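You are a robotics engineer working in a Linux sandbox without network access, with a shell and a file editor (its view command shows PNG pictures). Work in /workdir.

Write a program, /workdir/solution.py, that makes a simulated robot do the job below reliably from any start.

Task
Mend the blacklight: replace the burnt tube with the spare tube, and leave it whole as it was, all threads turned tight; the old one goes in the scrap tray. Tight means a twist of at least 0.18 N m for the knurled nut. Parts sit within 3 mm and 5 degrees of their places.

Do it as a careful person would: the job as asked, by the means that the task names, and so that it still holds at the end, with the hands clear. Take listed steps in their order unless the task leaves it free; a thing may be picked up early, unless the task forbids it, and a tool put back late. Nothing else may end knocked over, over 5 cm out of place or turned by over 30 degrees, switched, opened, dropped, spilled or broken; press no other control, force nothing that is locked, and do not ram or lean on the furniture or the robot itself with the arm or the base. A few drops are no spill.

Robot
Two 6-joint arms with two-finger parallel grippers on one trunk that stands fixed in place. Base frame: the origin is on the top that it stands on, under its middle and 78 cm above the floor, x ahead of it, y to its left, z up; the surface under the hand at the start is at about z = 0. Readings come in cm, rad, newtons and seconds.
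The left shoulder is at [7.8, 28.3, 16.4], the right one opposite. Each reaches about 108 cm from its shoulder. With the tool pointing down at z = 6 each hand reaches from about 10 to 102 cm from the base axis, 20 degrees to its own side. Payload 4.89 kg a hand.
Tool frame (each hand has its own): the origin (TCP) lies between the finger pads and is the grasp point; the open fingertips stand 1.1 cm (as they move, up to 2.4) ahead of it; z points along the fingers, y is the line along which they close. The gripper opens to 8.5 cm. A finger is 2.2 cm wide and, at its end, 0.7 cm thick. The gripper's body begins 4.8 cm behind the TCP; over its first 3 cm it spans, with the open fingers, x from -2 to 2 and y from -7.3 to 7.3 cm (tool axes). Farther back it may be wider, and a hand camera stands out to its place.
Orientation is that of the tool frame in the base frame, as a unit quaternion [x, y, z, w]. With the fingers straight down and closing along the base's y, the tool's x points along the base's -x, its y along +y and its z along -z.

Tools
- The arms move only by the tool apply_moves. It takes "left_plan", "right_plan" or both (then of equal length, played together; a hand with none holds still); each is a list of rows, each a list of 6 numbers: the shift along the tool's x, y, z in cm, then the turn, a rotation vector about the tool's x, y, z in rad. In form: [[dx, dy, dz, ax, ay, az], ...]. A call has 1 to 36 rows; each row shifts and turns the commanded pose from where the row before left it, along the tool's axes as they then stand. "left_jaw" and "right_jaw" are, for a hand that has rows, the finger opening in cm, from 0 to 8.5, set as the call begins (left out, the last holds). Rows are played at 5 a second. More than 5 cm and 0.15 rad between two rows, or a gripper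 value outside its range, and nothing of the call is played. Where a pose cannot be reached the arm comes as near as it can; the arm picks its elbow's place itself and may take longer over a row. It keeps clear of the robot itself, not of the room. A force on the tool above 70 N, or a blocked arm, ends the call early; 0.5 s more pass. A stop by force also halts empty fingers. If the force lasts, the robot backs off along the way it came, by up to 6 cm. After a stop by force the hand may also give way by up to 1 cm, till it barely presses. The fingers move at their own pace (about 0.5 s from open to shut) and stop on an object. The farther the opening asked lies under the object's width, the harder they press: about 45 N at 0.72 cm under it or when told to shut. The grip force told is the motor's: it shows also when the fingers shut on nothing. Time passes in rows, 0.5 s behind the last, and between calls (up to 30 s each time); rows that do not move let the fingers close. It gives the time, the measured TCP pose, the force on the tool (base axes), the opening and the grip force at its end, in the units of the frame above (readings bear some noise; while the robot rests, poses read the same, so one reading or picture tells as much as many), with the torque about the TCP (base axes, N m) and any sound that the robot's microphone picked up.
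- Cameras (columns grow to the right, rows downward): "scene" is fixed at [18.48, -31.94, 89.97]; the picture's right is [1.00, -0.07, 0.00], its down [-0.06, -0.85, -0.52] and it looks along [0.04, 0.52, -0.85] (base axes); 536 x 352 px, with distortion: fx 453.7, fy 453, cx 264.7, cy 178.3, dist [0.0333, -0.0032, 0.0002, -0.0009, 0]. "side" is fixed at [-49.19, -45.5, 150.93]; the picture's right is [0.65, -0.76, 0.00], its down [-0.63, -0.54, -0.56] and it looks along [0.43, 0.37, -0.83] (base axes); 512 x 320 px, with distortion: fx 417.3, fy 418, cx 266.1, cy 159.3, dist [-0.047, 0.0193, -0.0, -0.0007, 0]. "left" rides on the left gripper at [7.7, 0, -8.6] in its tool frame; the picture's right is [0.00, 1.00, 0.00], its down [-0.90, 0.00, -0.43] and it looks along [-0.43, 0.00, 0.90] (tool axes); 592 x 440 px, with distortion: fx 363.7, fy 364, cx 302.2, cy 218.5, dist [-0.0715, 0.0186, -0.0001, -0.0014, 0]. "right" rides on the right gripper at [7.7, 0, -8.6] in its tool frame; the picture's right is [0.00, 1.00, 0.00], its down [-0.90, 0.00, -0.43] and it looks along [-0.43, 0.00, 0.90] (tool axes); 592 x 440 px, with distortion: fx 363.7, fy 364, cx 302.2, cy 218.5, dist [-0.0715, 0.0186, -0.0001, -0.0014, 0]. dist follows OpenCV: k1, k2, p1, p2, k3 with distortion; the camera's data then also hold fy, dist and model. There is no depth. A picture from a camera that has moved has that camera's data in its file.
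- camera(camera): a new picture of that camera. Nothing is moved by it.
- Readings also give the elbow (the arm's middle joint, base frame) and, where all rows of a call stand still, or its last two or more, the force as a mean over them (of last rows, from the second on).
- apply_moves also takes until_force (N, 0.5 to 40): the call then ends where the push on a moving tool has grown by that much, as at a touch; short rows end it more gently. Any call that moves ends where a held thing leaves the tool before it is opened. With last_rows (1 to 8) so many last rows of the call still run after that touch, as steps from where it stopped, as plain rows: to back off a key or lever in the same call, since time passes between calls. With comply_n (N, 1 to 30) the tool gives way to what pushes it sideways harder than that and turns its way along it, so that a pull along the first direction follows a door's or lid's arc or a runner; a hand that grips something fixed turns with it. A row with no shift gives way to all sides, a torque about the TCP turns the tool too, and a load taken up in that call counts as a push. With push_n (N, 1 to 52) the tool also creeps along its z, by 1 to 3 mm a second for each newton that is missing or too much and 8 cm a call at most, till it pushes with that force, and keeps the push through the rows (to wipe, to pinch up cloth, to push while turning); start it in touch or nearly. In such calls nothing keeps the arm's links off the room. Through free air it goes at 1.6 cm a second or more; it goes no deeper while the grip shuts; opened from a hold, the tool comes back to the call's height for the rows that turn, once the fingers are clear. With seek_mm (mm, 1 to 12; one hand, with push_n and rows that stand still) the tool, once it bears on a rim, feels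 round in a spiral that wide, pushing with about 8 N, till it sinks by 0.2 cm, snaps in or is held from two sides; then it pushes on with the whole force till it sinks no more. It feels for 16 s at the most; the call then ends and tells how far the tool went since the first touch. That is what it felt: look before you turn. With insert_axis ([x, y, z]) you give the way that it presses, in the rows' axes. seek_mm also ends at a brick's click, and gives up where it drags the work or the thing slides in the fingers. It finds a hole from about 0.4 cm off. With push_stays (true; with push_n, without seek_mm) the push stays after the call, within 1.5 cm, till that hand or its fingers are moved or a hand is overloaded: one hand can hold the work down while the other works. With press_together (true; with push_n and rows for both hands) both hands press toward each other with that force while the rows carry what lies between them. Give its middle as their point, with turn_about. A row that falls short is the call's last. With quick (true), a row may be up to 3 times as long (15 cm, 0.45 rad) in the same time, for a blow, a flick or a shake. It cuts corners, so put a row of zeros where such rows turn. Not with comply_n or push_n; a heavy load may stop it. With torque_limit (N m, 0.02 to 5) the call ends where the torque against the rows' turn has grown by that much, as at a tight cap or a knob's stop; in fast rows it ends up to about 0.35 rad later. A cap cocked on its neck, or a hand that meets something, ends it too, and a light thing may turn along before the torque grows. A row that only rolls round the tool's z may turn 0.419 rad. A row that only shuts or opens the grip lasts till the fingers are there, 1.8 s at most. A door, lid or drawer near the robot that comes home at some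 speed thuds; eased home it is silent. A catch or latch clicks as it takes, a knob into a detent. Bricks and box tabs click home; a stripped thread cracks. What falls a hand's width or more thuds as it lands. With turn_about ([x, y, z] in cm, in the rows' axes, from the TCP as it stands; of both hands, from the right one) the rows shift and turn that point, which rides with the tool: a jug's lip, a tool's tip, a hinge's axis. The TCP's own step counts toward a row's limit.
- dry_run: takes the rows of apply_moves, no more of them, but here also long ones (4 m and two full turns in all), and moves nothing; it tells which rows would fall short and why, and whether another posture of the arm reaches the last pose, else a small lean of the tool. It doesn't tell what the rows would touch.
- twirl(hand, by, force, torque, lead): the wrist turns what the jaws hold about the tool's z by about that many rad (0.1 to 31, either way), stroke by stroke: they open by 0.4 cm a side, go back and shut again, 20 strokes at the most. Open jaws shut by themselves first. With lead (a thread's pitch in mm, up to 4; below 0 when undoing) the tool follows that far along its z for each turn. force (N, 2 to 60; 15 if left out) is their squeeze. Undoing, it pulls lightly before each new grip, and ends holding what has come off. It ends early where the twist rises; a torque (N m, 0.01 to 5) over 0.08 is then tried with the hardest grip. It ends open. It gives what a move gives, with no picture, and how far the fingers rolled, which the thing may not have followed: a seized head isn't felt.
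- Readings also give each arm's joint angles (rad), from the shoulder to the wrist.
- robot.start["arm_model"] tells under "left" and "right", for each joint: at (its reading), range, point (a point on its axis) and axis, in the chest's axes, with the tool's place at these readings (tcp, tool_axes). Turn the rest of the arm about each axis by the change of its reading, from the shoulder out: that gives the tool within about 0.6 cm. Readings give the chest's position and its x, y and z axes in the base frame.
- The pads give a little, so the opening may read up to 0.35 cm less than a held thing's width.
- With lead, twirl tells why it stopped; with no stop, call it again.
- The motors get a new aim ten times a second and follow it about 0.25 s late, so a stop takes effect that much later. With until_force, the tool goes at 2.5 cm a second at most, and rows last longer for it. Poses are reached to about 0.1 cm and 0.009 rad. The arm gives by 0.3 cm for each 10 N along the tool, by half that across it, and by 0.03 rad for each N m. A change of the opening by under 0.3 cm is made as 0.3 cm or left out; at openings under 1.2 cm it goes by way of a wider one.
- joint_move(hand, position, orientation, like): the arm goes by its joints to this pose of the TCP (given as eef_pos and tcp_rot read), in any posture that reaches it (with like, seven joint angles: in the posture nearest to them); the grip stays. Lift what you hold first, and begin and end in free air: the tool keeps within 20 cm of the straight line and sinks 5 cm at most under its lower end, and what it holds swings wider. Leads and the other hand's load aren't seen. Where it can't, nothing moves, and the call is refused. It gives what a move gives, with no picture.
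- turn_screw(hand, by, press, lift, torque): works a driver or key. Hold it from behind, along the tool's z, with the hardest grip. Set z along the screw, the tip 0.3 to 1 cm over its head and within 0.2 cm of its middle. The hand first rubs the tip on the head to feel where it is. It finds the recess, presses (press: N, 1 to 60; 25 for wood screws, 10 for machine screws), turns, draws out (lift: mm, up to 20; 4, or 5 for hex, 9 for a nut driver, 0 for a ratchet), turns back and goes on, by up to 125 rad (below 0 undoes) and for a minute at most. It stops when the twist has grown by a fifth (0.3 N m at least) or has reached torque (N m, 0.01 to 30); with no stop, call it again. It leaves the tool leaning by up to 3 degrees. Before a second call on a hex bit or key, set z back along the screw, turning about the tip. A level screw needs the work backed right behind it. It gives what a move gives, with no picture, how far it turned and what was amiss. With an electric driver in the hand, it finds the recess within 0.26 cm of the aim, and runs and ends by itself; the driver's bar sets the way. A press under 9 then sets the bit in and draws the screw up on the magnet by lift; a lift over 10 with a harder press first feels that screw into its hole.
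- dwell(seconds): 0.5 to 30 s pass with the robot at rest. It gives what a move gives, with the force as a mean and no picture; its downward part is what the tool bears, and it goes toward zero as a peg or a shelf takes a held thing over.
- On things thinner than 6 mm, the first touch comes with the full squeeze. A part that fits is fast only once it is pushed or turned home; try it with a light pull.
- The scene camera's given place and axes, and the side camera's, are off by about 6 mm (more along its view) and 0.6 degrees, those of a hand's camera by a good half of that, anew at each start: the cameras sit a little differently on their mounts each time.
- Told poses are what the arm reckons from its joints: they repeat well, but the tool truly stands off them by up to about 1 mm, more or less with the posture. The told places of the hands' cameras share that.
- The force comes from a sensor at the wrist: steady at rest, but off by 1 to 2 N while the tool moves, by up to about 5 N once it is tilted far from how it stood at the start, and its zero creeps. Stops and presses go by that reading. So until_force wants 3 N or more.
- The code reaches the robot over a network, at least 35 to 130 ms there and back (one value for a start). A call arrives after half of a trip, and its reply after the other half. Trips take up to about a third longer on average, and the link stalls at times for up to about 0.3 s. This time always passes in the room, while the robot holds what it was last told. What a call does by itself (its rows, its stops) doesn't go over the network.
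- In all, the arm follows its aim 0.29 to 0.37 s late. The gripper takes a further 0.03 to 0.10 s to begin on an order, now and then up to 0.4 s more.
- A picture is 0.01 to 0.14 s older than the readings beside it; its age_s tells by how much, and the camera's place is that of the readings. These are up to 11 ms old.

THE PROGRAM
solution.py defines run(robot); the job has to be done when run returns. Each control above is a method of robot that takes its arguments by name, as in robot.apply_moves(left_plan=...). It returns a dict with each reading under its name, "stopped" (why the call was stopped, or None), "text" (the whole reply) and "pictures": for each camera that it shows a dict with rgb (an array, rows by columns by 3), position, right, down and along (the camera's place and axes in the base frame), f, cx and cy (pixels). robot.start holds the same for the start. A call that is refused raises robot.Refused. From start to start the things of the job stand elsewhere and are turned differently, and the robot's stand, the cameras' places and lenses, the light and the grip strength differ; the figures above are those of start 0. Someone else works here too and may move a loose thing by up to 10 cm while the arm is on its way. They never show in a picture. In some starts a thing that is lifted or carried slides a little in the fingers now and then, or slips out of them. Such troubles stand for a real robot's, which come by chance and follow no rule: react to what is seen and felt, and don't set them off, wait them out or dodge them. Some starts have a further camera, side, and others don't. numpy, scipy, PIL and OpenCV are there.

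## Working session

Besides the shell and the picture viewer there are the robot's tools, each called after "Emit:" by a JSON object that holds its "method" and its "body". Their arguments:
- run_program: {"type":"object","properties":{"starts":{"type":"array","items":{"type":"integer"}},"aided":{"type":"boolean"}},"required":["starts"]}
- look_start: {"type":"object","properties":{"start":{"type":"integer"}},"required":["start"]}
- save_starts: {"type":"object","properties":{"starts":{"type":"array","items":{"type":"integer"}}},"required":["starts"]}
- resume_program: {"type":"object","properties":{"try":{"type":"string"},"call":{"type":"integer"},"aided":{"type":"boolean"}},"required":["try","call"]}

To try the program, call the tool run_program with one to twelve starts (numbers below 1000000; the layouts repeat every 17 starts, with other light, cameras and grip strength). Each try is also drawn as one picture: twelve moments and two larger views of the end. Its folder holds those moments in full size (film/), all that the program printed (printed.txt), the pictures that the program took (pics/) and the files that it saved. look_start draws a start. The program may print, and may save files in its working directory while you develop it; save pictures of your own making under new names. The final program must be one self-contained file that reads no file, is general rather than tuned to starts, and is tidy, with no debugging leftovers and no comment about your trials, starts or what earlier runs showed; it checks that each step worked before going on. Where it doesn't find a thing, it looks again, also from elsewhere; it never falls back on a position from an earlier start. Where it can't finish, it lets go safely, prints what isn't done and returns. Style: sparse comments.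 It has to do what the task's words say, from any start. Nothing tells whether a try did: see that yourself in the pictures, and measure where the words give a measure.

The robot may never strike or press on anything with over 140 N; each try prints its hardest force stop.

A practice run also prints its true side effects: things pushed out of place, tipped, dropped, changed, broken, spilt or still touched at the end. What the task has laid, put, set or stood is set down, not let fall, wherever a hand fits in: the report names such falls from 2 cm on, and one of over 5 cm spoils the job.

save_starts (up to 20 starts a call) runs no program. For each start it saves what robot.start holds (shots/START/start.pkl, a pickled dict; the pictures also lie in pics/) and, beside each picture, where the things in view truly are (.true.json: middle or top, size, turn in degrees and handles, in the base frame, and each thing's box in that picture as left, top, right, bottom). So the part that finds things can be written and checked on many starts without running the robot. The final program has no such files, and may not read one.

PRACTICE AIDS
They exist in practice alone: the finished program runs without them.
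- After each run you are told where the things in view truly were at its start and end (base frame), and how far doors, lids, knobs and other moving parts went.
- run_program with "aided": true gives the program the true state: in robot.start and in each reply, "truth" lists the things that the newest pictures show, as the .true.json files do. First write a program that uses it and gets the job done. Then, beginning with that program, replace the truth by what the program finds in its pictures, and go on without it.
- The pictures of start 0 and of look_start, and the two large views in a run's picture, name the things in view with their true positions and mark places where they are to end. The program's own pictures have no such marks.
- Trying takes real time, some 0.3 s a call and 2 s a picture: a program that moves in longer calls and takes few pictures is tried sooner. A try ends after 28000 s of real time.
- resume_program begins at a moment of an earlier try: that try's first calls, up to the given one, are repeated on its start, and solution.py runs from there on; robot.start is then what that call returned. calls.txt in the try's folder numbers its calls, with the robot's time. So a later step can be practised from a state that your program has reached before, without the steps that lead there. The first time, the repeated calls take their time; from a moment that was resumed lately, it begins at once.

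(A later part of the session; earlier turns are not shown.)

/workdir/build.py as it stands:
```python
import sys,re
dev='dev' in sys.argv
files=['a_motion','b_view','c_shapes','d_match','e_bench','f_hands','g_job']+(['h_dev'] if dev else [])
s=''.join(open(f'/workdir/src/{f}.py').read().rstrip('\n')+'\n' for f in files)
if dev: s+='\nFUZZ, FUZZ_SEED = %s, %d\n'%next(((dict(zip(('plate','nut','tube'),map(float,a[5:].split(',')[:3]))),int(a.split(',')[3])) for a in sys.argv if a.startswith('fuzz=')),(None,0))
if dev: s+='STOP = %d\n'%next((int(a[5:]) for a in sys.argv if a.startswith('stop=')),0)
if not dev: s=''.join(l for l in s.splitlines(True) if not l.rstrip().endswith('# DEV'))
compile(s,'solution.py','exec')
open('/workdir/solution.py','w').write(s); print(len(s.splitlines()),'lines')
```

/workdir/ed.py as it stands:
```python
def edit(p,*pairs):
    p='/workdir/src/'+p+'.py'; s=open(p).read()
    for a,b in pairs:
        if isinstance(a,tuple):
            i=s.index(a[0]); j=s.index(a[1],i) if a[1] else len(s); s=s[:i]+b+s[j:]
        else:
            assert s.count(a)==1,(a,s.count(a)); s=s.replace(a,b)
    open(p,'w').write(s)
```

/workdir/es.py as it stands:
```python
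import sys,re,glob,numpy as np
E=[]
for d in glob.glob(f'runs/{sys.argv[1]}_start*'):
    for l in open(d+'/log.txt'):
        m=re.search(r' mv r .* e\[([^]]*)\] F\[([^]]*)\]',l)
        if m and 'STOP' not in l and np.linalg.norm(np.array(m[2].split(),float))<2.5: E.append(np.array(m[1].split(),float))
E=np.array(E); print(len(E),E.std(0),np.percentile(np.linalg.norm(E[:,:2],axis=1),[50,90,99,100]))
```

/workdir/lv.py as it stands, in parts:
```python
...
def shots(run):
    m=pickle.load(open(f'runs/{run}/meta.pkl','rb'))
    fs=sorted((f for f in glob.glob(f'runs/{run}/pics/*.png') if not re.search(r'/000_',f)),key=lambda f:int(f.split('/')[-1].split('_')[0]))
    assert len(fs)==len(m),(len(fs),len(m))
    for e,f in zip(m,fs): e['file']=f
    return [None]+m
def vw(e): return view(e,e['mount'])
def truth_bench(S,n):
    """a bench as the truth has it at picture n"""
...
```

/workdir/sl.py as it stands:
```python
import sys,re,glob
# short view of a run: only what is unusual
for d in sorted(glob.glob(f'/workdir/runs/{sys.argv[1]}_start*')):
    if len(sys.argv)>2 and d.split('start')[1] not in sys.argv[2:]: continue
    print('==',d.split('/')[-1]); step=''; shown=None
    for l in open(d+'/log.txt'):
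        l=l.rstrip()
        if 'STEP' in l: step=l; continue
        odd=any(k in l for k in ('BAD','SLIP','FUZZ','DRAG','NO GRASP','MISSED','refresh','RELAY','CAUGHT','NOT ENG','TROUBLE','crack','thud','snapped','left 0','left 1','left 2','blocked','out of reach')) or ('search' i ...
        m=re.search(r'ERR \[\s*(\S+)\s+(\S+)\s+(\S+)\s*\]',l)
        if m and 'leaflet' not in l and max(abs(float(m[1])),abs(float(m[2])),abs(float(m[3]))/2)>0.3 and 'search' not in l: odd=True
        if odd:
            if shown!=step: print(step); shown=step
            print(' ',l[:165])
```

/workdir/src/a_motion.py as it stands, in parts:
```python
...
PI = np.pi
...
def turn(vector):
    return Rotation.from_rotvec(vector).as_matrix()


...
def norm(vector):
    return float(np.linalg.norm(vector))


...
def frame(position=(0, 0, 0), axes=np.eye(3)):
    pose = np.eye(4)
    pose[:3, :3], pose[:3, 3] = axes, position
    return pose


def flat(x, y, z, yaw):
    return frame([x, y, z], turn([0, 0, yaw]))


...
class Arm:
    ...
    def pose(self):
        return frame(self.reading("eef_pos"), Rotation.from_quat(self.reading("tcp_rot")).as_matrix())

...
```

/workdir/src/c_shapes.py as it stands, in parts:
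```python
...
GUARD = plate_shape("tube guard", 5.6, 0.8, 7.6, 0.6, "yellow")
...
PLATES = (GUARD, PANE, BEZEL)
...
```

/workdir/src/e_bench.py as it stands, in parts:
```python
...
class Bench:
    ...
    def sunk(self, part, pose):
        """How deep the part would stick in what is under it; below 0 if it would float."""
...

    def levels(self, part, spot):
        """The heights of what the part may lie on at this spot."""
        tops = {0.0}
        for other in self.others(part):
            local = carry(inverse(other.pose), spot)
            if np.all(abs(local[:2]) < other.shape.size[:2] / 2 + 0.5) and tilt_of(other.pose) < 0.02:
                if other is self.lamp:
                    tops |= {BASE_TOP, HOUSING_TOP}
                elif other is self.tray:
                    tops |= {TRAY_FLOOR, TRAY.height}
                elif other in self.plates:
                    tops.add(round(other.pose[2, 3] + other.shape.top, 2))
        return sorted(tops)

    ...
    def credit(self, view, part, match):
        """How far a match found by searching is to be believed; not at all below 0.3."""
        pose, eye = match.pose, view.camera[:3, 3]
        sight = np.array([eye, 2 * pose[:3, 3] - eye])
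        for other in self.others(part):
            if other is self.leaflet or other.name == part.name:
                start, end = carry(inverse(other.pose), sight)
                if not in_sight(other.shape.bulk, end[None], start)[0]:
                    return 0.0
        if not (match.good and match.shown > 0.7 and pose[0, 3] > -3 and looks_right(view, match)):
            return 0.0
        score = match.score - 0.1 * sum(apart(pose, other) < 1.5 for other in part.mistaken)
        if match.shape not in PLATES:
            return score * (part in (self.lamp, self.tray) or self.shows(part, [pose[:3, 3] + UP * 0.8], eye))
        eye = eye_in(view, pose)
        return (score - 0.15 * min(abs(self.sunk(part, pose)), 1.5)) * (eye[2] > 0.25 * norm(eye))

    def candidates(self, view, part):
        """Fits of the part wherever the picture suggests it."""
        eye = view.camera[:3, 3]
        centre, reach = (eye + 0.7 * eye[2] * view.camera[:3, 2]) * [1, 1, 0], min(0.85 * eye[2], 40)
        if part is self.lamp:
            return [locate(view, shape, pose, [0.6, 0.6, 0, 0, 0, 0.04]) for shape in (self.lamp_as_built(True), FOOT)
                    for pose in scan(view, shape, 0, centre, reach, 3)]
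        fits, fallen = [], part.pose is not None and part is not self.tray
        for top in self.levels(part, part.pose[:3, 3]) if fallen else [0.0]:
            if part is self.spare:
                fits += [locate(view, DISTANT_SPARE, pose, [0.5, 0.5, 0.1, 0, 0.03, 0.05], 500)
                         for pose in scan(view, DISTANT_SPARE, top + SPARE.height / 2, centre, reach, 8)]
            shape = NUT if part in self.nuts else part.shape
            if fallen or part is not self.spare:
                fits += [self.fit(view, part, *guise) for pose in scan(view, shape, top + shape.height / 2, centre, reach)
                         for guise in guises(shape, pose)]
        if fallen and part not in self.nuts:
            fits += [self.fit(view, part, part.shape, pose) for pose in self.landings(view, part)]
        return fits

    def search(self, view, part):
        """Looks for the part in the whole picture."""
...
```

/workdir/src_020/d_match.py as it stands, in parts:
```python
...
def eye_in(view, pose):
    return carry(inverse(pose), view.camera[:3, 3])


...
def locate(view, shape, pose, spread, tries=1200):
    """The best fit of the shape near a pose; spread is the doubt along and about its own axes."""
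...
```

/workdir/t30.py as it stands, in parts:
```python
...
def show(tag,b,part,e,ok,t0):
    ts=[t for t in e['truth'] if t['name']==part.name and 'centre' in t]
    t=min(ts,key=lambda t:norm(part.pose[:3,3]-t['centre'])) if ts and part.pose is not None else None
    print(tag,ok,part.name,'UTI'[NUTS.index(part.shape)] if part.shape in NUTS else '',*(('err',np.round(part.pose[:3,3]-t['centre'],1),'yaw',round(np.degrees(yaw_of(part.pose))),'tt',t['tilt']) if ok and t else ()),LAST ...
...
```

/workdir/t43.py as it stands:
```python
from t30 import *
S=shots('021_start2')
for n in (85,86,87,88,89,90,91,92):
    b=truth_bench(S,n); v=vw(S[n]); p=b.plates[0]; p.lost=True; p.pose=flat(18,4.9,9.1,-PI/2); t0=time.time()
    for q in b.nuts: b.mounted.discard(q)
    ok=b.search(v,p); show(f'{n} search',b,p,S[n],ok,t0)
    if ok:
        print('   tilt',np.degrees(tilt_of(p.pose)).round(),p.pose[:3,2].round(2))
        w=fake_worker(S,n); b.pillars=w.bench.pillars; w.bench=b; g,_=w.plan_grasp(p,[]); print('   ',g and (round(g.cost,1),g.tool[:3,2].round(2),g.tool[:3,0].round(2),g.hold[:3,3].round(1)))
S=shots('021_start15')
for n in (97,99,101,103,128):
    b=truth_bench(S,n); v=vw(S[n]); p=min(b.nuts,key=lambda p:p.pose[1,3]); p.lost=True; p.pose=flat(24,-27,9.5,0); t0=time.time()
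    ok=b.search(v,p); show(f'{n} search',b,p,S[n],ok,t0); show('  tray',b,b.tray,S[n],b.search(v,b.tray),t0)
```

```bash
cd /workdir; sed -i 's/^from t30 import \*/from t30 import *\nArm.can_go.__globals__["log_dry"]=lambda *a:None/' t43.py; sed -i 's/for n in (85,86,87,88,89,90,91,92):/for n in (91,):/' t43.py; python3 t43.py; cat > t44.py <<'E'
from t30 import *
S=shots('021_start2')
for n in (85,86,87,88,89):
    b=truth_bench(S,n); v=vw(S[n]); p=b.plates[0]; p.lost=True
    for s in (1,-1):
        P=flat(20.3,4.9,7.4,np.radians(-93))@frame(axes=turn([s*PI/2,0,0])); eye=eye_in(v,P)
        if eye[2]>0:
            m=locate(v,GUARD,P,[.2,.2,.2,.02,.02,.02]); print(n,s,round(eye[2]/norm(eye),2),f'e{m.edges:.2f} c{m.colour:.2f} s{m.shown:.2f} sunk{b.sunk(p,m.pose):.2f} credit{b.credit(v,p,m):.2f}',m.pose[:3,3].round(1))
E
python3 t44.py
```

```text
91 search True tube guard  err [-0.2  0.  -0.5] yaw -93 tt 90 e0.61 c0.82 sc0.46 6.2
   tilt 89.0 [ 1.   -0.06  0.01]
    (np.float64(5.5), array([-0.61,  0.01, -0.79]), array([ 0.79, -0.06, -0.61]), array([-0.6, -8.9,  2.9]))
97 search True knurled nut T err [ 0.9 -0.4 -2.2] yaw 82 tt 0 e0.49 c0.96 sc0.47 4.8
  tray True scrap tray  err [-0.4  0.   0. ] yaw 90 tt 0 e0.51 c0.96 sc0.49 5.5
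99 search False knurled nut U  4.5
  tray True scrap tray  err [-0.4  0.   0. ] yaw 90 tt 0 e0.60 c0.98 sc0.59 5.2
101 search False knurled nut U  4.6
  tray True scrap tray  err [-0.1  0.4  0. ] yaw 90 tt 0 e0.58 c0.98 sc0.56 5.3
103 search True knurled nut T err [ 0.6  0.1 -2. ] yaw -80 tt 0 e0.48 c0.98 sc0.47 4.7
  tray True scrap tray  err [-0.4  0.   0. ] yaw 90 tt 0 e0.58 c0.98 sc0.57 5.4
128 search True knurled nut U err [ 0.7  0.1 -2.2] yaw 0 tt 0 e0.69 c0.97 sc0.74 4.5
  tray True scrap tray  err [-0.2  0.   0. ] yaw 90 tt 0 e0.48 c0.98 sc0.47 5.1
85 -1 0.21 e0.74 c0.85 s1.00 sunk-0.21 credit0.00 [20.2  4.9  7.3]
86 1 0.38 e0.73 c0.96 s1.00 sunk-0.21 credit0.68 [20.3  4.9  7.3]
87 -1 0.18 e0.71 c0.74 s1.00 sunk-0.26 credit0.00 [20.2  4.9  7.3]
88 1 0.31 e0.67 c0.86 s1.00 sunk-0.22 credit0.57 [20.3  4.9  7.3]
89 -1 0.3 e0.69 c0.89 s1.00 sunk-0.27 credit0.59 [20.2  4.9  7.3]
```

```bash
cd /workdir; python3 - <<'E'
from ed import edit
edit('e_bench',
('''    def levels(self, part, spot):
        """The heights of what the part may lie on at this spot."""''','''    def levels(self, part, spot, margin=0.5):
        """The heights of what the part may lie on near this spot."""'''),
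("other.shape.size[:2] / 2 + 0.5) and tilt_of","other.shape.size[:2] / 2 + margin) and tilt_of"),
("self.levels(part, part.pose[:3, 3]) if fallen","self.levels(part, part.pose[:3, 3], 3) if fallen"),
('''        if match.shape not in PLATES:
''','''        if match.shape in NUTS:
            score -= 0.15 * np.clip(self.sunk(part, pose) - 0.6, 0, 1.5)
        if match.shape not in PLATES:
'''))
E
cat >> t43.py <<'E'
S=shots('021_start12')
for n in (12,13,14,15,16,18):
    b=truth_bench(S,n); v=vw(S[n]); p=min(b.nuts,key=lambda p:p.pose[1,3]); p.lost=True; b.mounted.discard(p); p.pose=flat(20.5,-10,9.5,0); t0=time.time()
    ok=b.search(v,p); show(f'{n} search',b,p,S[n],ok,t0)
E
python3 t43.py | grep -v tray; python3 t30.py
```

```text
91 search True tube guard  err [-0.2  0.  -0.5] yaw -93 tt 90 e0.61 c0.82 sc0.46 6.1
   tilt 89.0 [ 1.   -0.06  0.01]
    (np.float64(5.5), array([-0.61,  0.01, -0.79]), array([ 0.79, -0.06, -0.61]), array([-0.6, -8.9,  2.9]))
97 search True knurled nut U err [-0.1  0.   0. ] yaw 0 tt 0 e0.77 c0.97 sc0.81 12.9
99 search True knurled nut U err [-0.1  0.   0. ] yaw 0 tt 0 e0.78 c0.97 sc0.83 15.5
101 search True knurled nut U err [-0.  0.  0.] yaw 0 tt 0 e0.79 c0.97 sc0.83 15.2
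103 search True knurled nut U err [-0.  0.  0.] yaw 0 tt 0 e0.79 c0.97 sc0.83 15.6
128 search True knurled nut U err [-0.1  0.   0. ] yaw 0 tt 0 e0.78 c0.97 sc0.83 15.1
12 search True knurled nut U err [-0.1 -0.1 -0. ] yaw 0 tt 0 e0.81 c0.97 sc0.86 31.0
13 search True knurled nut U err [ 0.  -0.1 -0. ] yaw 0 tt 0 e0.69 c0.97 sc0.74 30.1
14 search True knurled nut U err [-0.  -0.2 -0. ] yaw 0 tt 0 e0.77 c0.97 sc0.82 31.5
15 search True knurled nut U err [ 0.  -0.1 -0. ] yaw 0 tt 0 e0.88 c0.97 sc0.92 26.2
16 search True knurled nut U err [-0.  -0.2 -0. ] yaw 0 tt 0 e0.80 c0.97 sc0.85 32.0
18 search True knurled nut U err [-0.  -0.1 -0. ] yaw 0 tt 0 e0.75 c0.97 sc0.79 30.9
016_start13 18 search True knurled nut T err [-0.1  0.1  0. ] yaw 66 tt 90 e0.61 c0.78 sc0.56 4.8
      track True knurled nut T err [-0.1  0.1  0. ] yaw 66 tt 90 e0.60 c0.78 sc0.55 0.1
016_start13 19 search True knurled nut T err [-0.1  0.3  0. ] yaw 67 tt 90 e0.63 c0.92 sc0.65 4.7
      track True knurled nut T err [-0.1  0.3  0. ] yaw 69 tt 90 e0.61 c0.84 sc0.59 0.1
016_start13 20 search True knurled nut T err [-0.2  0.1  0. ] yaw 68 tt 90 e0.58 c0.75 sc0.52 5.1
      track True knurled nut T err [-0.2  0.1  0. ] yaw 66 tt 90 e0.58 c0.80 sc0.55 0.1
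016_start13 21 search True knurled nut T err [-0.1  0.2  0. ] yaw 72 tt 90 e0.58 c0.85 sc0.57 5.4
      track True knurled nut T err [-0.1  0.2  0. ] yaw 71 tt 90 e0.61 c0.83 sc0.59 0.1
016_start13 24 search True knurled nut T err [-0.2  0.2  0. ] yaw 69 tt 90 e0.57 c0.98 sc0.62 4.3
      track True knurled nut T err [-0.2  0.2  0. ] yaw 72 tt 90 e0.58 c0.95 sc0.61 0.1
016_start7 13 search True knurled nut I err [ 0.1 -0.   0. ] yaw 0 tt 180 e0.64 c0.97 sc0.68 4.6
      track True knurled nut I err [ 0.1 -0.   0. ] yaw 0 tt 180 e0.64 c0.97 sc0.68 0.1
016_start7 16 search False knurled nut U  5.0
015_start8 12 search True knurled nut U err [-0.2 -0.2 -0.2] yaw 0 tt 14 e0.89 c0.97 sc0.94 22.9
      track True knurled nut U err [-0.2 -0.2 -0.2] yaw 0 tt 14 e0.89 c0.97 sc0.94 1.2
015_start8 13 search True knurled nut U err [-0.1 -0.5  0.6] yaw 0 tt 14 e0.80 c0.97 sc0.78 25.2
      track True knurled nut U err [-0.1 -0.4  0.6] yaw 0 tt 14 e0.80 c0.97 sc0.78 1.1
37 search True burnt tube  err [-1.1 -0.2 -2.7] yaw 88 tt 38 e0.48 c0.65 sc0.36 7.1
[0.  0.  1.  1.6] []
38 search True burnt tube  err [ 0.1  0.  -0.3] yaw -89 tt 38 e0.67 c0.83 sc0.58 6.7
[ 0.188 -0.004  0.982  3.993] [(np.float64(0.0), 3.4, array([ 0.   , -0.   ,  1.922])), (np.float64(0.3), 3.4, array([-1.5  , -0.   ,  1.922])), (np.float64(0.3), 3.4, array([ 1.5  , -0.   ,  1.922]))]
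39 search True burnt tube  err [ 0.2  0.1 -0.4] yaw -87 tt 38 e0.69 c0.85 sc0.62 6.6
[ 0.173 -0.008  0.985  3.91 ] [(np.float64(0.0), 3.4, array([ 0.   , -0.   ,  1.922])), (np.float64(0.3), 3.4, array([-1.5  , -0.   ,  1.922])), (np.float64(0.3), 3.4, array([ 1.5  , -0.   ,  1.922]))]
```

```bash
cd /workdir; python3 build.py dev; cp -r src src_022
```

```text
2001 lines
```

Emit:
{"method": "run_program", "body": {"starts": [112,113,114,115,116,117,118,102,103,104,105,106], "aided": true}}

```text
start 112: the program ran to its end; ended at 639 s after 383 calls; force stops 0; side effects: none; picture: runs/022_start112/film.png
truly, at the start (base frame, cm): tube guard middle [13.0, 15.0, 5.0], turned -90.0 degrees; filter pane middle [13.0, 15.0, 5.8], turned -90.0 degrees; lamp bezel middle [13.0, 15.0, 6.7], turned -90.0 degrees; spare tube middle [3.2, 21.4, 0.8], turned 90.0 degrees; knurled nut middle [13.0, 24.0, 7.9], turned -90.0 degrees; knurled nut middle [13.0, 6.0, 7.9], turned -90.0 degrees; scrap top [20.0, -14.0, 0.4], turned -90.0 degrees; tube cradle middle [21.0, 43.0, 1.1], turned -90.0 degrees; leaflet middle [36.6, 21.8, 13.3], turned -91.0 degrees
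truly, at the end (base frame, cm): tube guard middle [13.2, 14.9, 5.0], turned -90.0 degrees; filter pane middle [13.2, 14.9, 5.8], turned -90.0 degrees; lamp bezel middle [13.2, 14.9, 6.7], turned -90.0 degrees; spare tube middle [13.2, 14.9, 3.2], turned 90.0 degrees; knurled nut middle [13.2, 23.9, 7.9], turned -51.0 degrees; knurled nut middle [13.2, 5.9, 7.9], turned -30.0 degrees; burnt tube middle [20.0, -13.7, 1.2], turned -91.0 degrees; scrap top [20.0, -14.0, 0.4], turned -90.0 degrees; scrap tray middle [20.0, -14.0, 1.3], turned -90.0 degrees; blacklight housing middle [13.2, 14.9, 3.9], turned -90.0 degrees; leaflet middle [36.6, 21.8, 13.3], turned -91.0 degrees
The blacklight is mended and the burnt tube lies in the scrap tray.

start 113: the program ran to its end; ended at 693 s after 416 calls; force stops 0; side effects: none; picture: runs/022_start113/film.png
truly, at the start (base frame, cm): tube guard middle [18.0, 0.0, 5.0], turned -90.0 degrees; filter pane middle [18.0, 0.0, 5.8], turned -90.0 degrees; lamp bezel middle [18.0, 0.0, 6.7], turned -90.0 degrees; spare tube middle [15.8, 22.5, 0.8], turned -46.0 degrees; knurled nut middle [18.0, 9.0, 7.9], turned -90.0 degrees; knurled nut middle [18.0, -9.0, 7.9], turned -90.0 degrees; scrap top [25.0, -29.0, 0.4], turned -90.0 degrees; leaflet middle [43.4, -10.4, 13.3], turned -84.0 degrees
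truly, at the end (base frame, cm): tube guard middle [17.9, -0.1, 5.0], turned -90.0 degrees; filter pane middle [18.0, -0.1, 5.8], turned -90.0 degrees; lamp bezel middle [17.9, 0.0, 6.7], turned -90.0 degrees; spare tube middle [17.9, 0.0, 3.2], turned -90.0 degrees; knurled nut middle [17.9, 9.0, 7.9], turned -47.0 degrees; knurled nut middle [17.9, -9.0, 7.9], turned -19.0 degrees; burnt tube middle [25.0, -28.3, 1.2], turned -90.0 degrees; scrap top [25.0, -29.0, 0.4], turned -90.0 degrees; scrap tray middle [25.0, -29.0, 1.3], turned -90.0 degrees; leaflet middle [43.4, -10.4, 13.3], turned -84.0 degrees; blacklight housing middle [17.9, 0.0, 3.9], turned -90.0 degrees
The blacklight is mended and the burnt tube lies in the scrap tray.

start 114: the program ran to its end; ended at 573 s after 369 calls; force stops 0; side effects: none; picture: runs/022_start114/film.png
truly, at the start (base frame, cm): tube guard middle [18.0, 0.0, 5.0], turned -90.0 degrees; filter pane middle [18.0, 0.0, 5.8], turned -90.0 degrees; lamp bezel middle [18.0, 0.0, 6.7], turned -90.0 degrees; spare tube middle [17.1, 25.2, 0.8], turned -42.0 degrees; knurled nut middle [18.0, 9.0, 7.9], turned -90.0 degrees; knurled nut middle [18.0, -9.0, 7.9], turned -90.0 degrees; scrap top [25.0, -29.0, 0.4], turned -90.0 degrees; leaflet middle [45.3, -0.4, 13.3], turned -84.0 degrees; tube cradle middle [26.5, 27.6, 1.1], turned -121.0 degrees
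truly, at the end (base frame, cm): tube guard middle [18.0, -0.2, 5.0], turned -90.0 degrees; filter pane middle [18.0, -0.1, 5.8], turned -90.0 degrees; lamp bezel middle [18.0, -0.2, 6.7], turned -90.0 degrees; spare tube middle [18.0, -0.2, 3.2], turned -90.0 degrees; knurled nut middle [18.0, 8.8, 7.9], turned -30.0 degrees; knurled nut middle [18.0, -9.2, 7.9], turned -19.0 degrees; burnt tube middle [25.0, -28.1, 1.2], turned -90.0 degrees; scrap top [25.0, -29.0, 0.4], turned -90.0 degrees; scrap tray middle [25.0, -29.0, 1.3], turned -90.0 degrees; blacklight housing middle [18.0, -0.2, 3.9], turned -90.0 degrees; leaflet middle [45.3, -0.4, 13.3], turned -84.0 degrees
The blacklight is mended and the burnt tube lies in the scrap tray.

start 115: the program ran to its end; ended at 619 s after 378 calls; force stops 0; side effects: none; picture: runs/022_start115/film.png
truly, at the start (base frame, cm): tube guard middle [18.0, -10.0, 5.0], turned -90.0 degrees; filter pane middle [18.0, -10.0, 5.8], turned -90.0 degrees; lamp bezel middle [18.0, -10.0, 6.7], turned -90.0 degrees; spare tube middle [22.5, 19.1, 1.1], turned 7.0 degrees; knurled nut middle [18.0, -1.0, 7.9], turned -90.0 degrees; knurled nut middle [18.0, -19.0, 7.9], turned -90.0 degrees; scrap top [25.0, -39.0, 0.4], turned -90.0 degrees; leaflet middle [42.6, -13.2, 13.3], turned -87.0 degrees; scrap tray middle [25.0, -39.0, 1.3], turned -90.0 degrees
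truly, at the end (base frame, cm): tube guard middle [18.1, -10.0, 5.0], turned -90.0 degrees; filter pane middle [18.1, -10.0, 5.8], turned -90.0 degrees; lamp bezel middle [18.1, -10.0, 6.7], turned -90.0 degrees; spare tube middle [18.1, -10.0, 3.2], turned 90.0 degrees; knurled nut middle [18.1, -1.0, 7.9], turned 106.0 degrees; knurled nut middle [18.0, -19.0, 7.9], turned -35.0 degrees; burnt tube middle [25.3, -39.0, 1.2], turned -90.0 degrees; scrap top [25.0, -39.0, 0.4], turned -90.0 degrees; scrap tray middle [25.0, -39.0, 1.3], turned -90.0 degrees; leaflet middle [42.6, -13.2, 13.3], turned -87.0 degrees; blacklight housing middle [18.1, -10.0, 3.9], turned -90.0 degrees
The blacklight is mended and the burnt tube lies in the scrap tray.

start 116: the program ran to its end; ended at 644 s after 390 calls; force stops 0; side effects: none; picture: runs/022_start116/film.png
truly, at the start (base frame, cm): tube guard middle [18.0, 10.0, 5.0], turned -90.0 degrees; filter pane middle [18.0, 10.0, 5.8], turned -90.0 degrees; lamp bezel middle [18.0, 10.0, 6.7], turned -90.0 degrees; spare tube middle [25.8, 34.9, 1.3], turned -8.0 degrees; knurled nut middle [18.0, 19.0, 7.9], turned -90.0 degrees; knurled nut middle [18.0, 1.0, 7.9], turned -90.0 degrees; scrap top [25.0, -19.0, 0.4], turned -90.0 degrees; leaflet middle [44.5, 10.2, 13.3], turned -93.0 degrees; tube cradle middle [21.0, 33.8, 1.1], turned -115.0 degrees
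truly, at the end (base frame, cm): tube guard middle [18.0, 10.0, 5.0], turned -90.0 degrees; filter pane middle [17.9, 10.0, 5.8], turned -90.0 degrees; lamp bezel middle [17.9, 10.0, 6.7], turned -90.0 degrees; spare tube middle [18.0, 10.0, 3.2], turned 90.0 degrees; knurled nut middle [18.0, 19.0, 7.9], turned -145.0 degrees; knurled nut middle [18.0, 1.0, 7.9], turned -138.0 degrees; burnt tube middle [25.0, -18.5, 1.2], turned -90.0 degrees; scrap top [25.0, -19.0, 0.4], turned -90.0 degrees; scrap tray middle [25.0, -19.0, 1.3], turned -90.0 degrees; leaflet middle [44.5, 10.2, 13.3], turned -93.0 degrees; blacklight housing middle [18.0, 10.0, 3.9], turned -90.0 degrees
The blacklight is mended and the burnt tube lies in the scrap tray.

start 117: the program ran to its end; ended at 598 s after 372 calls; force stops 0; side effects: none; picture: runs/022_start117/film.png
truly, at the start (base frame, cm): tube guard middle [18.0, -10.0, 5.0], turned -90.0 degrees; filter pane middle [18.0, -10.0, 5.8], turned -90.0 degrees; lamp bezel middle [18.0, -10.0, 6.7], turned -90.0 degrees; spare tube middle [10.7, 8.5, 0.8], turned 120.0 degrees; knurled nut middle [18.0, -1.0, 7.9], turned -90.0 degrees; knurled nut middle [18.0, -19.0, 7.9], turned -90.0 degrees; scrap top [25.0, -39.0, 0.4], turned -90.0 degrees; leaflet middle [42.2, -13.7, 13.3], turned -91.0 degrees; scrap tray middle [25.0, -39.0, 1.3], turned -90.0 degrees
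truly, at the end (base frame, cm): tube guard middle [17.8, -10.0, 5.0], turned -90.0 degrees; filter pane middle [17.9, -10.0, 5.8], turned -90.0 degrees; lamp bezel middle [17.8, -10.0, 6.7], turned -90.0 degrees; spare tube middle [17.8, -10.0, 3.2], turned 90.0 degrees; knurled nut middle [17.8, -1.0, 7.9], turned -32.0 degrees; knurled nut middle [17.9, -19.0, 7.9], turned -34.0 degrees; burnt tube middle [24.6, -38.7, 1.2], turned -90.0 degrees; scrap top [25.0, -39.0, 0.4], turned -90.0 degrees; leaflet middle [42.2, -13.7, 13.3], turned -91.0 degrees; blacklight housing middle [17.8, -10.0, 3.9], turned -90.0 degrees
The blacklight is mended and the burnt tube lies in the scrap tray.

start 118: the program ran to its end; ended at 654 s after 398 calls; force stops 0; side effects: none; picture: runs/022_start118/film.png
truly, at the start (base frame, cm): tube guard middle [13.0, 0.0, 5.0], turned -90.0 degrees; filter pane middle [13.0, 0.0, 5.8], turned -90.0 degrees; lamp bezel middle [13.0, 0.0, 6.7], turned -90.0 degrees; spare tube middle [5.6, 19.5, 0.8], turned -3.0 degrees; knurled nut middle [13.0, 9.0, 7.9], turned -90.0 degrees; knurled nut middle [13.0, -9.0, 7.9], turned -90.0 degrees; scrap top [20.0, -29.0, 0.4], turned -90.0 degrees; leaflet middle [39.1, -3.8, 13.3], turned -86.0 degrees
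truly, at the end (base frame, cm): tube guard middle [13.0, 0.0, 5.0], turned -91.0 degrees; filter pane middle [13.0, 0.0, 5.8], turned -91.0 degrees; lamp bezel middle [13.0, 0.0, 6.7], turned -91.0 degrees; spare tube middle [13.0, 0.0, 3.2], turned 89.0 degrees; knurled nut middle [13.2, 9.0, 7.9], turned -85.0 degrees; knurled nut middle [12.9, -9.0, 7.9], turned 109.0 degrees; burnt tube middle [20.1, -28.5, 1.2], turned -91.0 degrees; scrap top [20.0, -29.0, 0.4], turned -90.0 degrees; leaflet middle [39.1, -3.8, 13.3], turned -86.0 degrees; blacklight housing middle [13.0, 0.0, 3.9], turned -91.0 degrees
The blacklight is mended and the burnt tube lies in the scrap tray.

start 102: the simulator could not run this start; take another

start 103: the program ran to its end; ended at 578 s after 355 calls; force stops 0; side effects: none; picture: runs/022_start103/film.png
truly, at the start (base frame, cm): tube guard middle [13.0, 5.0, 5.0], turned -90.0 degrees; filter pane middle [13.0, 5.0, 5.8], turned -90.0 degrees; lamp bezel middle [13.0, 5.0, 6.7], turned -90.0 degrees; spare tube middle [24.8, 26.2, 1.2], turned -41.0 degrees; knurled nut middle [13.0, 14.0, 7.9], turned -90.0 degrees; knurled nut middle [13.0, -4.0, 7.9], turned -90.0 degrees; scrap top [20.0, -24.0, 0.4], turned -90.0 degrees; leaflet middle [39.1, -4.9, 13.3], turned -96.0 degrees
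truly, at the end (base frame, cm): tube guard middle [13.0, 4.9, 5.0], turned -90.0 degrees; filter pane middle [12.9, 4.9, 5.8], turned -90.0 degrees; lamp bezel middle [13.0, 4.9, 6.7], turned -90.0 degrees; spare tube middle [12.9, 4.9, 3.2], turned -90.0 degrees; knurled nut middle [12.9, 13.9, 7.9], turned -22.0 degrees; knurled nut middle [12.9, -4.1, 7.9], turned -34.0 degrees; burnt tube middle [20.0, -23.3, 1.2], turned -90.0 degrees; scrap top [20.0, -24.0, 0.4], turned -90.0 degrees; scrap tray middle [20.0, -24.0, 1.3], turned -90.0 degrees; leaflet middle [39.1, -4.9, 13.3], turned -96.0 degrees; blacklight housing middle [12.9, 4.9, 3.9], turned -90.0 degrees
The blacklight is mended and the burnt tube lies in the scrap tray.

start 104: the program ran to its end; ended at 580 s after 362 calls; force stops 0; side effects: none; picture: runs/022_start104/film.png
truly, at the start (base frame, cm): tube guard middle [18.0, 5.0, 5.0], turned -90.0 degrees; filter pane middle [18.0, 5.0, 5.8], turned -90.0 degrees; lamp bezel middle [18.0, 5.0, 6.7], turned -90.0 degrees; spare tube middle [16.4, 29.8, 0.8], turned 141.0 degrees; knurled nut middle [18.0, 14.0, 7.9], turned -90.0 degrees; knurled nut middle [18.0, -4.0, 7.9], turned -90.0 degrees; scrap top [25.0, -24.0, 0.4], turned -90.0 degrees; leaflet middle [44.1, 11.7, 13.3], turned -90.0 degrees; scrap tray middle [25.0, -24.0, 1.3], turned -90.0 degrees
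truly, at the end (base frame, cm): tube guard middle [17.9, 5.1, 5.0], turned -90.0 degrees; filter pane middle [18.0, 5.0, 5.8], turned -90.0 degrees; lamp bezel middle [17.9, 5.0, 6.7], turned -90.0 degrees; spare tube middle [17.9, 5.0, 3.2], turned 90.0 degrees; knurled nut middle [18.0, 14.0, 7.9], turned -26.0 degrees; knurled nut middle [17.9, -4.0, 7.9], turned -41.0 degrees; burnt tube middle [25.0, -24.0, 1.2], turned -90.0 degrees; scrap top [25.0, -24.0, 0.4], turned -90.0 degrees; scrap tray middle [25.0, -24.0, 1.3], turned -90.0 degrees; blacklight housing middle [17.9, 5.0, 3.9], turned -90.0 degrees; leaflet middle [44.1, 11.7, 13.3], turned -90.0 degrees
The blacklight is mended and the burnt tube lies in the scrap tray.

start 105: the program ran to its end; ended at 580 s after 358 calls; force stops 0; side effects: none; picture: runs/022_start105/film.png
truly, at the start (base frame, cm): tube guard middle [18.0, 0.0, 5.0], turned -90.0 degrees; filter pane middle [18.0, 0.0, 5.8], turned -90.0 degrees; lamp bezel middle [18.0, 0.0, 6.7], turned -90.0 degrees; spare tube middle [23.6, 30.1, 1.1], turned -176.0 degrees; knurled nut middle [18.0, 9.0, 7.9], turned -90.0 degrees; knurled nut middle [18.0, -9.0, 7.9], turned -90.0 degrees; scrap top [25.0, -29.0, 0.4], turned -90.0 degrees; leaflet middle [44.3, 1.6, 13.3], turned -82.0 degrees
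truly, at the end (base frame, cm): tube guard middle [18.1, -0.1, 5.0], turned -90.0 degrees; filter pane middle [18.1, 0.0, 5.8], turned -91.0 degrees; lamp bezel middle [18.1, 0.0, 6.7], turned -91.0 degrees; spare tube middle [18.1, -0.1, 3.2], turned -91.0 degrees; knurled nut middle [18.2, 8.9, 7.9], turned -30.0 degrees; knurled nut middle [18.0, -9.1, 7.9], turned -147.0 degrees; burnt tube middle [25.2, -28.5, 1.2], turned -89.0 degrees; scrap top [25.0, -29.0, 0.4], turned -90.0 degrees; scrap tray middle [25.0, -29.0, 1.3], turned -90.0 degrees; blacklight housing middle [18.1, -0.1, 3.9], turned -91.0 degrees; leaflet middle [44.3, 1.6, 13.3], turned -82.0 degrees
The blacklight is mended and the burnt tube lies in the scrap tray.

start 106: the program ran to its end; ended at 577 s after 377 calls; force stops 0; side effects: none; picture: runs/022_start106/film.png
truly, at the start (base frame, cm): tube guard middle [18.0, 0.0, 5.0], turned -90.0 degrees; filter pane middle [18.0, 0.0, 5.8], turned -90.0 degrees; lamp bezel middle [18.0, 0.0, 6.7], turned -90.0 degrees; spare tube middle [13.2, 21.4, 0.8], turned -125.0 degrees; knurled nut middle [18.0, 9.0, 7.9], turned -90.0 degrees; knurled nut middle [18.0, -9.0, 7.9], turned -90.0 degrees; scrap top [25.0, -29.0, 0.4], turned -90.0 degrees; leaflet middle [42.1, 9.7, 13.3], turned -94.0 degrees; scrap tray middle [25.0, -29.0, 1.3], turned -90.0 degrees; tube cradle middle [26.0, 28.0, 1.1], turned -90.0 degrees
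truly, at the end (base frame, cm): tube guard middle [17.8, 0.0, 5.0], turned -90.0 degrees; filter pane middle [17.8, 0.0, 5.8], turned -91.0 degrees; lamp bezel middle [17.9, 0.0, 6.7], turned -91.0 degrees; spare tube middle [17.8, 0.0, 3.2], turned -90.0 degrees; knurled nut middle [17.9, 9.0, 7.9], turned -28.0 degrees; knurled nut middle [17.7, -9.0, 7.9], turned -48.0 degrees; burnt tube middle [25.0, -28.0, 1.2], turned -89.0 degrees; scrap top [25.0, -29.0, 0.4], turned -90.0 degrees; scrap tray middle [25.0, -29.0, 1.3], turned -90.0 degrees; blacklight housing middle [17.8, 0.0, 3.9], turned -91.0 degrees
The blacklight is mended and the burnt tube lies in the scrap tray.
```

```bash
cd /workdir; python3 sl.py 022 | cut -c1-130 | grep -v "snapped spare tube True" | head -70; python3 es.py 022
```

```text
== 022_start103
 268.0 STEP put the burnt tube in the scrap tray
   288.5 track scrap tray #37 ok e0.76 c0.99 s0.51 at [ 19.9  -23.38   1.3 ] y90.0 t0.0 ERR [-0.1   0.62  0.  ] 0.0 tt0
 300.8 STEP fit the spare tube
   317.9 hold spare tube #43 ok e0.48 c0.87 s0.59 at [12.93  4.73  5.43] y-90.0 t0.0 ERR [-0.07 -0.17 -0.67] 0.0 tt2 rel [-0.06  0
 565.1 STEP check the result
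   572.2 search blacklight #76 ok e0.81 c0.96 s1.00 at [12.77  4.77  0.  ] y89.9 t0.0 ERR [-0.13 -0.13  0.  ] -0.1 tt0
== 022_start104
 294.1 STEP fit the spare tube
 569.5 STEP check the result
   574.0 search blacklight #80 ok e0.89 c0.92 s1.00 at [17.92  5.12  0.  ] y89.9 t0.0 ERR [0.02 0.12 0.  ] -0.1 tt0
== 022_start105
 264.1 STEP put the burnt tube in the scrap tray
   284.5 track scrap tray #37 ok e0.71 c0.99 s0.57 at [ 25.1  -28.45   1.3 ] y90.1 t0.0 ERR [0.1  0.55 0.  ] 0.1 tt0
 297.2 STEP fit the spare tube
 569.2 STEP check the result
   572.5 search blacklight #81 ok e0.90 c0.92 s1.00 at [18.15 -0.07  0.  ] y89.7 t0.0 ERR [0.05 0.03 0.  ] 0.7 tt0
== 022_start106
 254.5 STEP put the burnt tube in the scrap tray
   273.9 track scrap tray #37 ok e0.73 c0.99 s0.53 at [ 24.94 -27.96   1.3 ] y90.1 t0.0 ERR [-0.06  1.04  0.  ] 0.1 tt0
 285.2 STEP fit the spare tube
 565.1 STEP check the result
   569.9 search blacklight #84 ok e0.88 c0.94 s1.00 at [17.7   0.13  0.  ] y89.4 t0.0 ERR [-0.1   0.13  0.  ] 0.4 tt0
== 022_start112
 276.3 STEP put the burnt tube in the scrap tray
   298.4 track scrap tray #37 ok e0.78 c0.99 s0.54 at [ 20.08 -13.66   1.3 ] y89.9 t0.0 ERR [0.08 0.34 0.  ] -0.1 tt0
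 310.3 STEP fit the spare tube
   325.9 hold spare tube #42 ok e0.55 c0.80 s0.65 at [13.12 14.88  9.37] y-90.5 t1.4 ERR [ 0.02 -0.02 -0.63] -0.5 tt0 rel [ 0.1  -
 372.7 STEP put the filter pane back
   392.7 CAUGHT filter pane
 627.0 STEP check the result
   631.9 search blacklight #84 ok e0.83 c0.96 s1.00 at [13.24 14.89  0.  ] y89.9 t0.0 ERR [ 0.04 -0.01  0.  ] -0.1 tt0
== 022_start113
 121.0 STEP take a nut off
   193.1 SLIP
   195.8 search knurled nut/I #17 ok e0.68 c0.97 s1.00 at [23.95 14.57  0.8 ] y0.0 t0.0
 352.2 STEP put the burnt tube in the scrap tray
   373.1 track scrap tray #48 ok e0.75 c0.99 s0.51 at [ 24.96 -28.39   1.3 ] y89.9 t0.0 ERR [-0.04  0.61  0.  ] -0.1 tt0
 385.6 STEP fit the spare tube
 680.2 STEP check the result
   685.2 search blacklight #92 ok e0.89 c0.92 s1.00 at [17.8  -0.02  0.  ] y90.0 t0.0 ERR [-0.1  -0.02  0.  ] -0.0 tt0
== 022_start114
 255.5 STEP put the burnt tube in the scrap tray
   274.9 track scrap tray #37 ok e0.74 c0.99 s0.51 at [ 24.98 -28.23   1.3 ] y90.0 t0.0 ERR [-0.02  0.77  0.  ] -0.0 tt0
 287.1 STEP fit the spare tube
 360.8 STEP put the lamp bezel back
   377.1 CAUGHT lamp bezel
 558.6 STEP check the result
   565.3 search blacklight #82 ok e0.89 c0.93 s1.00 at [17.94 -0.26  0.  ] y89.9 t0.0 ERR [-0.06 -0.06  0.  ] -0.1 tt0
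== 022_start115
 302.6 STEP fit the spare tube
 379.6 STEP put the lamp bezel back
   395.5 CAUGHT lamp bezel
 408.7 STEP screw a nut on tight
   433.3 NOT ENGAGED knurled nut
 603.0 STEP check the result
   607.7 search blacklight #83 ok e0.90 c0.91 s1.00 at [18.03 -9.89  0.  ] y89.7 t0.0 ERR [-0.07  0.11  0.  ] -0.3 tt0
   616.5 track burnt tube #84 BAD e0.45 c0.73 s1.00 at [ 25.23 -38.77   0.8 ] y89.5 t0.0 ERR [-0.07  0.23 -0.4 ] -0.5 tt21
   619.1 search burnt tube #85 ok e0.49 c0.73 s1.00 at [ 25.33 -38.87   1.2 ] y89.3 t0.0 ERR [0.03 0.13 0.  ] -0.7 tt21
== 022_start116
 300.3 STEP put the burnt tube in the scrap tray
   320.5 track scrap tray #41 ok e0.75 c0.99 s0.53 at [ 24.94 -18.36   1.3 ] y90.1 t0.0 ERR [-0.06  0.64  0.  ] 0.1 tt0
 331.8 STEP fit the spare tube
 634.2 STEP check the result
   637.5 search blacklight #89 ok e0.88 c0.94 s1.00 at [17.81 10.    0.  ] y90.3 t0.0 ERR [-0.19  0.    0.  ] 0.3 tt0
== 022_start117
 212.8 STEP take the filter pane off
   217.1 track lamp bezel #24 ok e0.84 c0.99 s1.00 at [ 27.26 -10.03   0.4 ] y-89.6 t0.0 ERR [-0.34 -0.13  0.  ] -0.6 tt0
 261.6 STEP put the burnt tube in the scrap tray
   284.2 track scrap tray #37 ok e0.80 c0.99 s0.51 at [ 24.81 -38.61   1.3 ] y89.9 t0.0 ERR [-0.19  0.39  0.  ] -0.1 tt0
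2209 [0.02140755 0.02187174 0.04292859] [0.02236068 0.05       0.07615773 0.12206556]
```

```bash
cd /workdir; grep -n "passed\|over 70\|limit\|exceed" runs/019_start*/log.txt | grep -v "torque" | head -5 | cut -c1-260; grep -h "STOP" runs/019_start*/log.txt | sed 's/.*STOP//; s/[0-9.]\+/N/g' | sort | uniq -c | sort -rn | head
```

```text
    211  stopped in row N (right hand): the force on the tool changed by as much as was asked; the 
     20  stopped in row N (right hand): the torque grew by the amount asked; the commanded pose is
     11  stopped in row N (right hand): the force on the tool changed by as much as was asked; the
      4  stopped in row N (right hand): the held thing left the tool; the commanded pose is now the
      3  stopped in row N (left hand): the force on the tool changed by as much as was asked; the c
      2  stops so far: N, the hardest at N N | stopped in row N (right hand): the force on the too
      2  heard: snap | stopped in row N (right hand): the force on the tool changed by as much as w
      2  
      1  stops so far: N, the hardest at N N | stopped in row N (right hand): the force on the to
      1  stopped in row N (right hand): the torque grew by the amount asked; the commanded pose is 
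```

```bash
cd /workdir; f=$(grep -l "stops so far" runs/019_start*/log.txt); echo $f; n=$(grep -n "stops so far" $f | head -1 | cut -d: -f1); sed -n "$((n-9)),$((n+4))p" $f | cut -c1-230; grep -l "stops so far" runs/*/log.txt
```

```text
runs/019_start4/log.txt
 494.7 hold filter pane #81 ok e0.80 c0.98 s0.58 at [29.72 -1.69  9.21] y-89.9 t0.2 ERR [-0.08 -0.09 -0.19] 0.1 tt1 rel [-2.44  0.05  1.99]
 494.7 lamp blacklight #81 BAD e0.12 c0.14 s0.26 at [29.82 -1.6   0.  ] y-90.1 t0.0 ERR [11.82 -1.5   0.  ] -0.1 tt0
 498.7    mv r [26.09 -1.53 41.03] y0 e[0.07 0.06 0.02] F[-0.99  0.02 -0.39] T[-0.01 -0.12 -0.01] o5.0 g18.0  
 498.7 search blacklight #82 ok e0.60 c0.95 s1.00 at [29.66 -2.25  0.  ] y90.3 t0.0 ERR [11.66 -2.15  0.  ] 0.3 tt0
 503.0    mv r [26.09 -1.53 41.03] y0 e[0.06 0.05 0.02] F[-0.55  0.26 -1.06] T[-0.03 -0.11  0.  ] o5.0 g18.1  
 503.0 RELAY filter pane
 507.9    mv r [  8.16 -10.78   6.44] y90 e[-0.   -0.03  0.03] F[-0.1  0.  -0.9] T[ 0.04 -0.01  0.  ] o5.0 g17.9  
 507.9 hold filter pane #83 ok e0.64 c0.80 s0.55 at [  8.18 -13.52   4.56] y90.3 t0.1 ERR [-0.02 -0.22  0.66] 0.3 tt7 rel [-2.75  0.03  1.89]
 509.7    mv r [  8.2  -10.45   3.59] y90 e[ 0.01 -0.02  0.07] F[-0.2  0.2  1.1] T[-0.17 -0.1   0.04] o5.0 g18.1  
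 511.0    mv r [  8.18 -10.42   2.82] y90 e[-0.01  0.01  0.  ] F[-0.2  0.2  1. ] T[-0.03 -0.05 -0.01] o4.48 g0.4 STOP stops so far: 1, the hardest at 96 N | stopped in row 4 (right hand): the force on the too
 511.0 SLIP
 520.2    mv r [ 14.11 -13.24  26.  ] y-0 e[ 0.09 -0.03  0.  ] F[-0.7  0.4 -0.2] T[-0.06 -0.09 -0.02] o8.53 g0.1  stops so far: 1, the hardest at 96 N
 520.2 search filter pane #84 ok e0.76 c0.98 s1.00 at [  5.44 -15.19   0.45] y88.1 t0.0 ERR [-0.06 -0.09 -0.05] 0.1 tt0
 520.2 grasp filter pane right 0.311 6.000 [-2.5  -0.    1.92]
runs/015_start8/log.txt
runs/016_start16/log.txt
runs/018_start5/log.txt
runs/018_start6/log.txt
runs/018_start8/log.txt
runs/019_start4/log.txt
runs/020_start15/log.txt
runs/021_start15/log.txt
```

```bash
cd /workdir; for s in 112 114 115; do t=$(grep CAUGHT runs/022_start$s/log.txt | awk '{print $1}'); awk -v t=$t '$1>=t-9 && $1<=t+0.1' runs/022_start$s/log.txt | grep -v " dry " | sed 's/  */ /g; s/\[ /[/g' | cut -c1-150 | tail -7; echo; done; awk '$1>=422 && $1<=433.4' runs/022_start115/log.txt | sed 's/  */ /g; s/\[ /[/g' | cut -c1-150
```

```text
 388.5 lamp blacklight #57 ok e0.99 c0.58 s0.51 at [13.1 15. 0. ] y-90.2 t0.0 ERR [-0. -0. 0.] -0.2 tt0
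 390.3 mv r [13.09 11.92 10.89] y-91 e[0.01 -0.04 -0.02] F[0.03 0.11 -0.69] T[-0.03 -0.07 0.04] o5.0 g17.8 
 390.3 hold filter pane #58 ok e0.78 c0.98 s0.58 at [13.15 15.01 8.87] y-90.3 t0.6 ERR [0.05 0.01 -0.13] -0.3 tt0 rel [-3.03 -0.04 2.05]
 390.3 lamp blacklight #58 ok e1.00 c0.58 s0.53 at [13.11 14.99 0. ] y-90.1 t0.0 ERR [0.01 -0.01 0. ] -0.1 tt0
 392.7 mv r [13.08 11.95 9.42] y-91 e[0. -0.01 0.03] F[-0.4 -0.2 -0.6] T[0. -0.03 0.06] o5.0 g17.5 
 392.7 hold filter pane #59 ok e0.77 c0.98 s0.57 at [13.17 15.05 7.52] y-90.4 t2.2 ERR [0.07 0.05 0.02] -0.4 tt1 rel [-3.08 -0.06 1.88]
 392.7 CAUGHT filter pane

 373.4 lamp blacklight #62 ok e0.97 c0.73 s0.68 at [18.01 -0.22 0. ] y-90.1 t0.0 ERR [0.01 -0.12 0. ] -0.1 tt0
 375.0 mv r [18.14 -3.24 10.98] y-89 e[0.03 0. -0.04] F[0.5 -0.2 -1.4] T[0. 0.08 0.01] o4.41 g17.0 
 375.0 hold lamp bezel #63 ok e0.84 c0.88 s0.57 at [18.04 -0.25 8.82] y-90.0 t0.1 ERR [-0.06 0.05 -0.08] 0.0 tt1 rel [-3.05 0.04 2.12]
 375.0 lamp blacklight #63 ok e0.99 c0.72 s0.67 at [18. -0.22 0. ] y-90.1 t0.0 ERR [0. -0.12 0. ] -0.1 tt0
 377.1 mv r [18.09 -3.18 10. ] y-90 e[-0.02 0.06 0. ] F[-0.8 0.9 -1.7] T[0. -0.13 0.01] o4.41 g17.9 STOP stopped in row 6 (right hand): the force on t
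 377.1 hold lamp bezel #64 ok e0.82 c0.89 s0.57 at [18.02 -0.31 7.97] y-89.8 t0.7 ERR [-0.08 -0.11 0.07] 0.2 tt1 rel [-2.99 0.07 1.95]
 377.1 CAUGHT lamp bezel

 391.5 lamp blacklight #63 ok e0.99 c0.70 s0.68 at [18.03 -9.96 0. ] y-90.1 t0.0 ERR [0.03 0.04 0. ] -0.1 tt0
 393.1 mv r [18.03 -12.95 11.07] y-90 e[0. -0.03 0.04] F[0.4 0.1 -0.3] T[-0.05 0.07 0. ] o4.4 g19.4 
 393.1 hold lamp bezel #64 ok e0.81 c0.87 s0.56 at [18.03 -9.96 8.88] y-90.0 t0.2 ERR [0.03 0.14 -0.12] -0.0 tt1 rel [-3. -0.01 2.1 ]
 393.1 lamp blacklight #64 ok e0.99 c0.71 s0.63 at [18.01 -9.97 0. ] y-90.1 t0.0 ERR [0.01 0.03 0. ] -0.1 tt0
 395.5 mv r [18.02 -12.95 9.88] y-90 e[-0.01 -0.03 0. ] F[0.9 0.2 -0.3] T[-0.07 0.13 -0.01] o4.4 g19.1 STOP stopped in row 6 (right hand): the force o
 395.5 hold lamp bezel #65 ok e0.85 c0.86 s0.56 at [18.02 -9.95 7.7 ] y-90.0 t0.1 ERR [0.02 0.15 -0.1 ] -0.0 tt1 rel [-3.02 0. 2.13]
 395.5 CAUGHT lamp bezel

 423.1 mv r [18.03 -0.96 11.43] y41 e[-0. -0.01 0. ] F[0.5 0.7 0.4] T[-0.1 0.07 0. ] o2.52 g19.6 
 423.1 hold knurled nut/U #74 ok e0.67 c0.97 s0.63 at [18.04 -0.94 9.46] y41.5 t0.1 ERR [-0.06 -0.04 -0.14] -0.0 tt0 rel [0.02 0. 1.97]
 423.1 lamp blacklight #74 ok e0.91 c0.72 s1.00 at [18.03 -9.99 0. ] y-90.1 t0.0 ERR [0.03 0.01 0. ] -0.1 tt0
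 424.8 mv r [18.05 -0.94 11.2 ] y41 e[0.01 0.05 0.03] F[0.4 0.3 0.3] T[-0.05 0.06 0. ] o2.52 g19.5 
 424.8 hold knurled nut/U #75 ok e0.64 c0.97 s0.63 at [18.05 -0.95 9.2 ] y41.5 t0.1 ERR [-0.05 -0.05 -0.2 ] -0.0 tt0 rel [0.04 -0.02 1.98]
 424.8 lamp blacklight #75 ok e0.91 c0.71 s1.00 at [18.04 -9.98 0. ] y-90.1 t0.0 ERR [0.04 0.02 0. ] -0.1 tt0
 426.8 mv r [18.03 -0.95 10.32] y41 e[-0.01 0.04 0. ] F[0.6 0.8 2.1] T[-0.08 0.05 0.02] o2.52 g19.8 STOP stopped in row 5 (right hand): the force on t
 428.1 mv r [18.03 -0.96 10.32] y41 e[-0. 0. 0.01] F[0.2 0.1 1.8] T[-0.04 0.03 0.01] o2.52 g19.1 
 431.7 mv r [18.07 -0.97 10.32] y69 e[0.04 -0.01 0.1 ] F[1.4 0.8 6.4] T[0. 0.01 0.01] o2.52 g19.7 
 433.3 mv r [18.07 -0.99 10.82] y69 e[0.02 -0.01 -0.05] F[0.2 0.2 0.7] T[-0.05 0.02 0.01] o2.52 g19.8 
 433.3 NOT ENGAGED knurled nut
```

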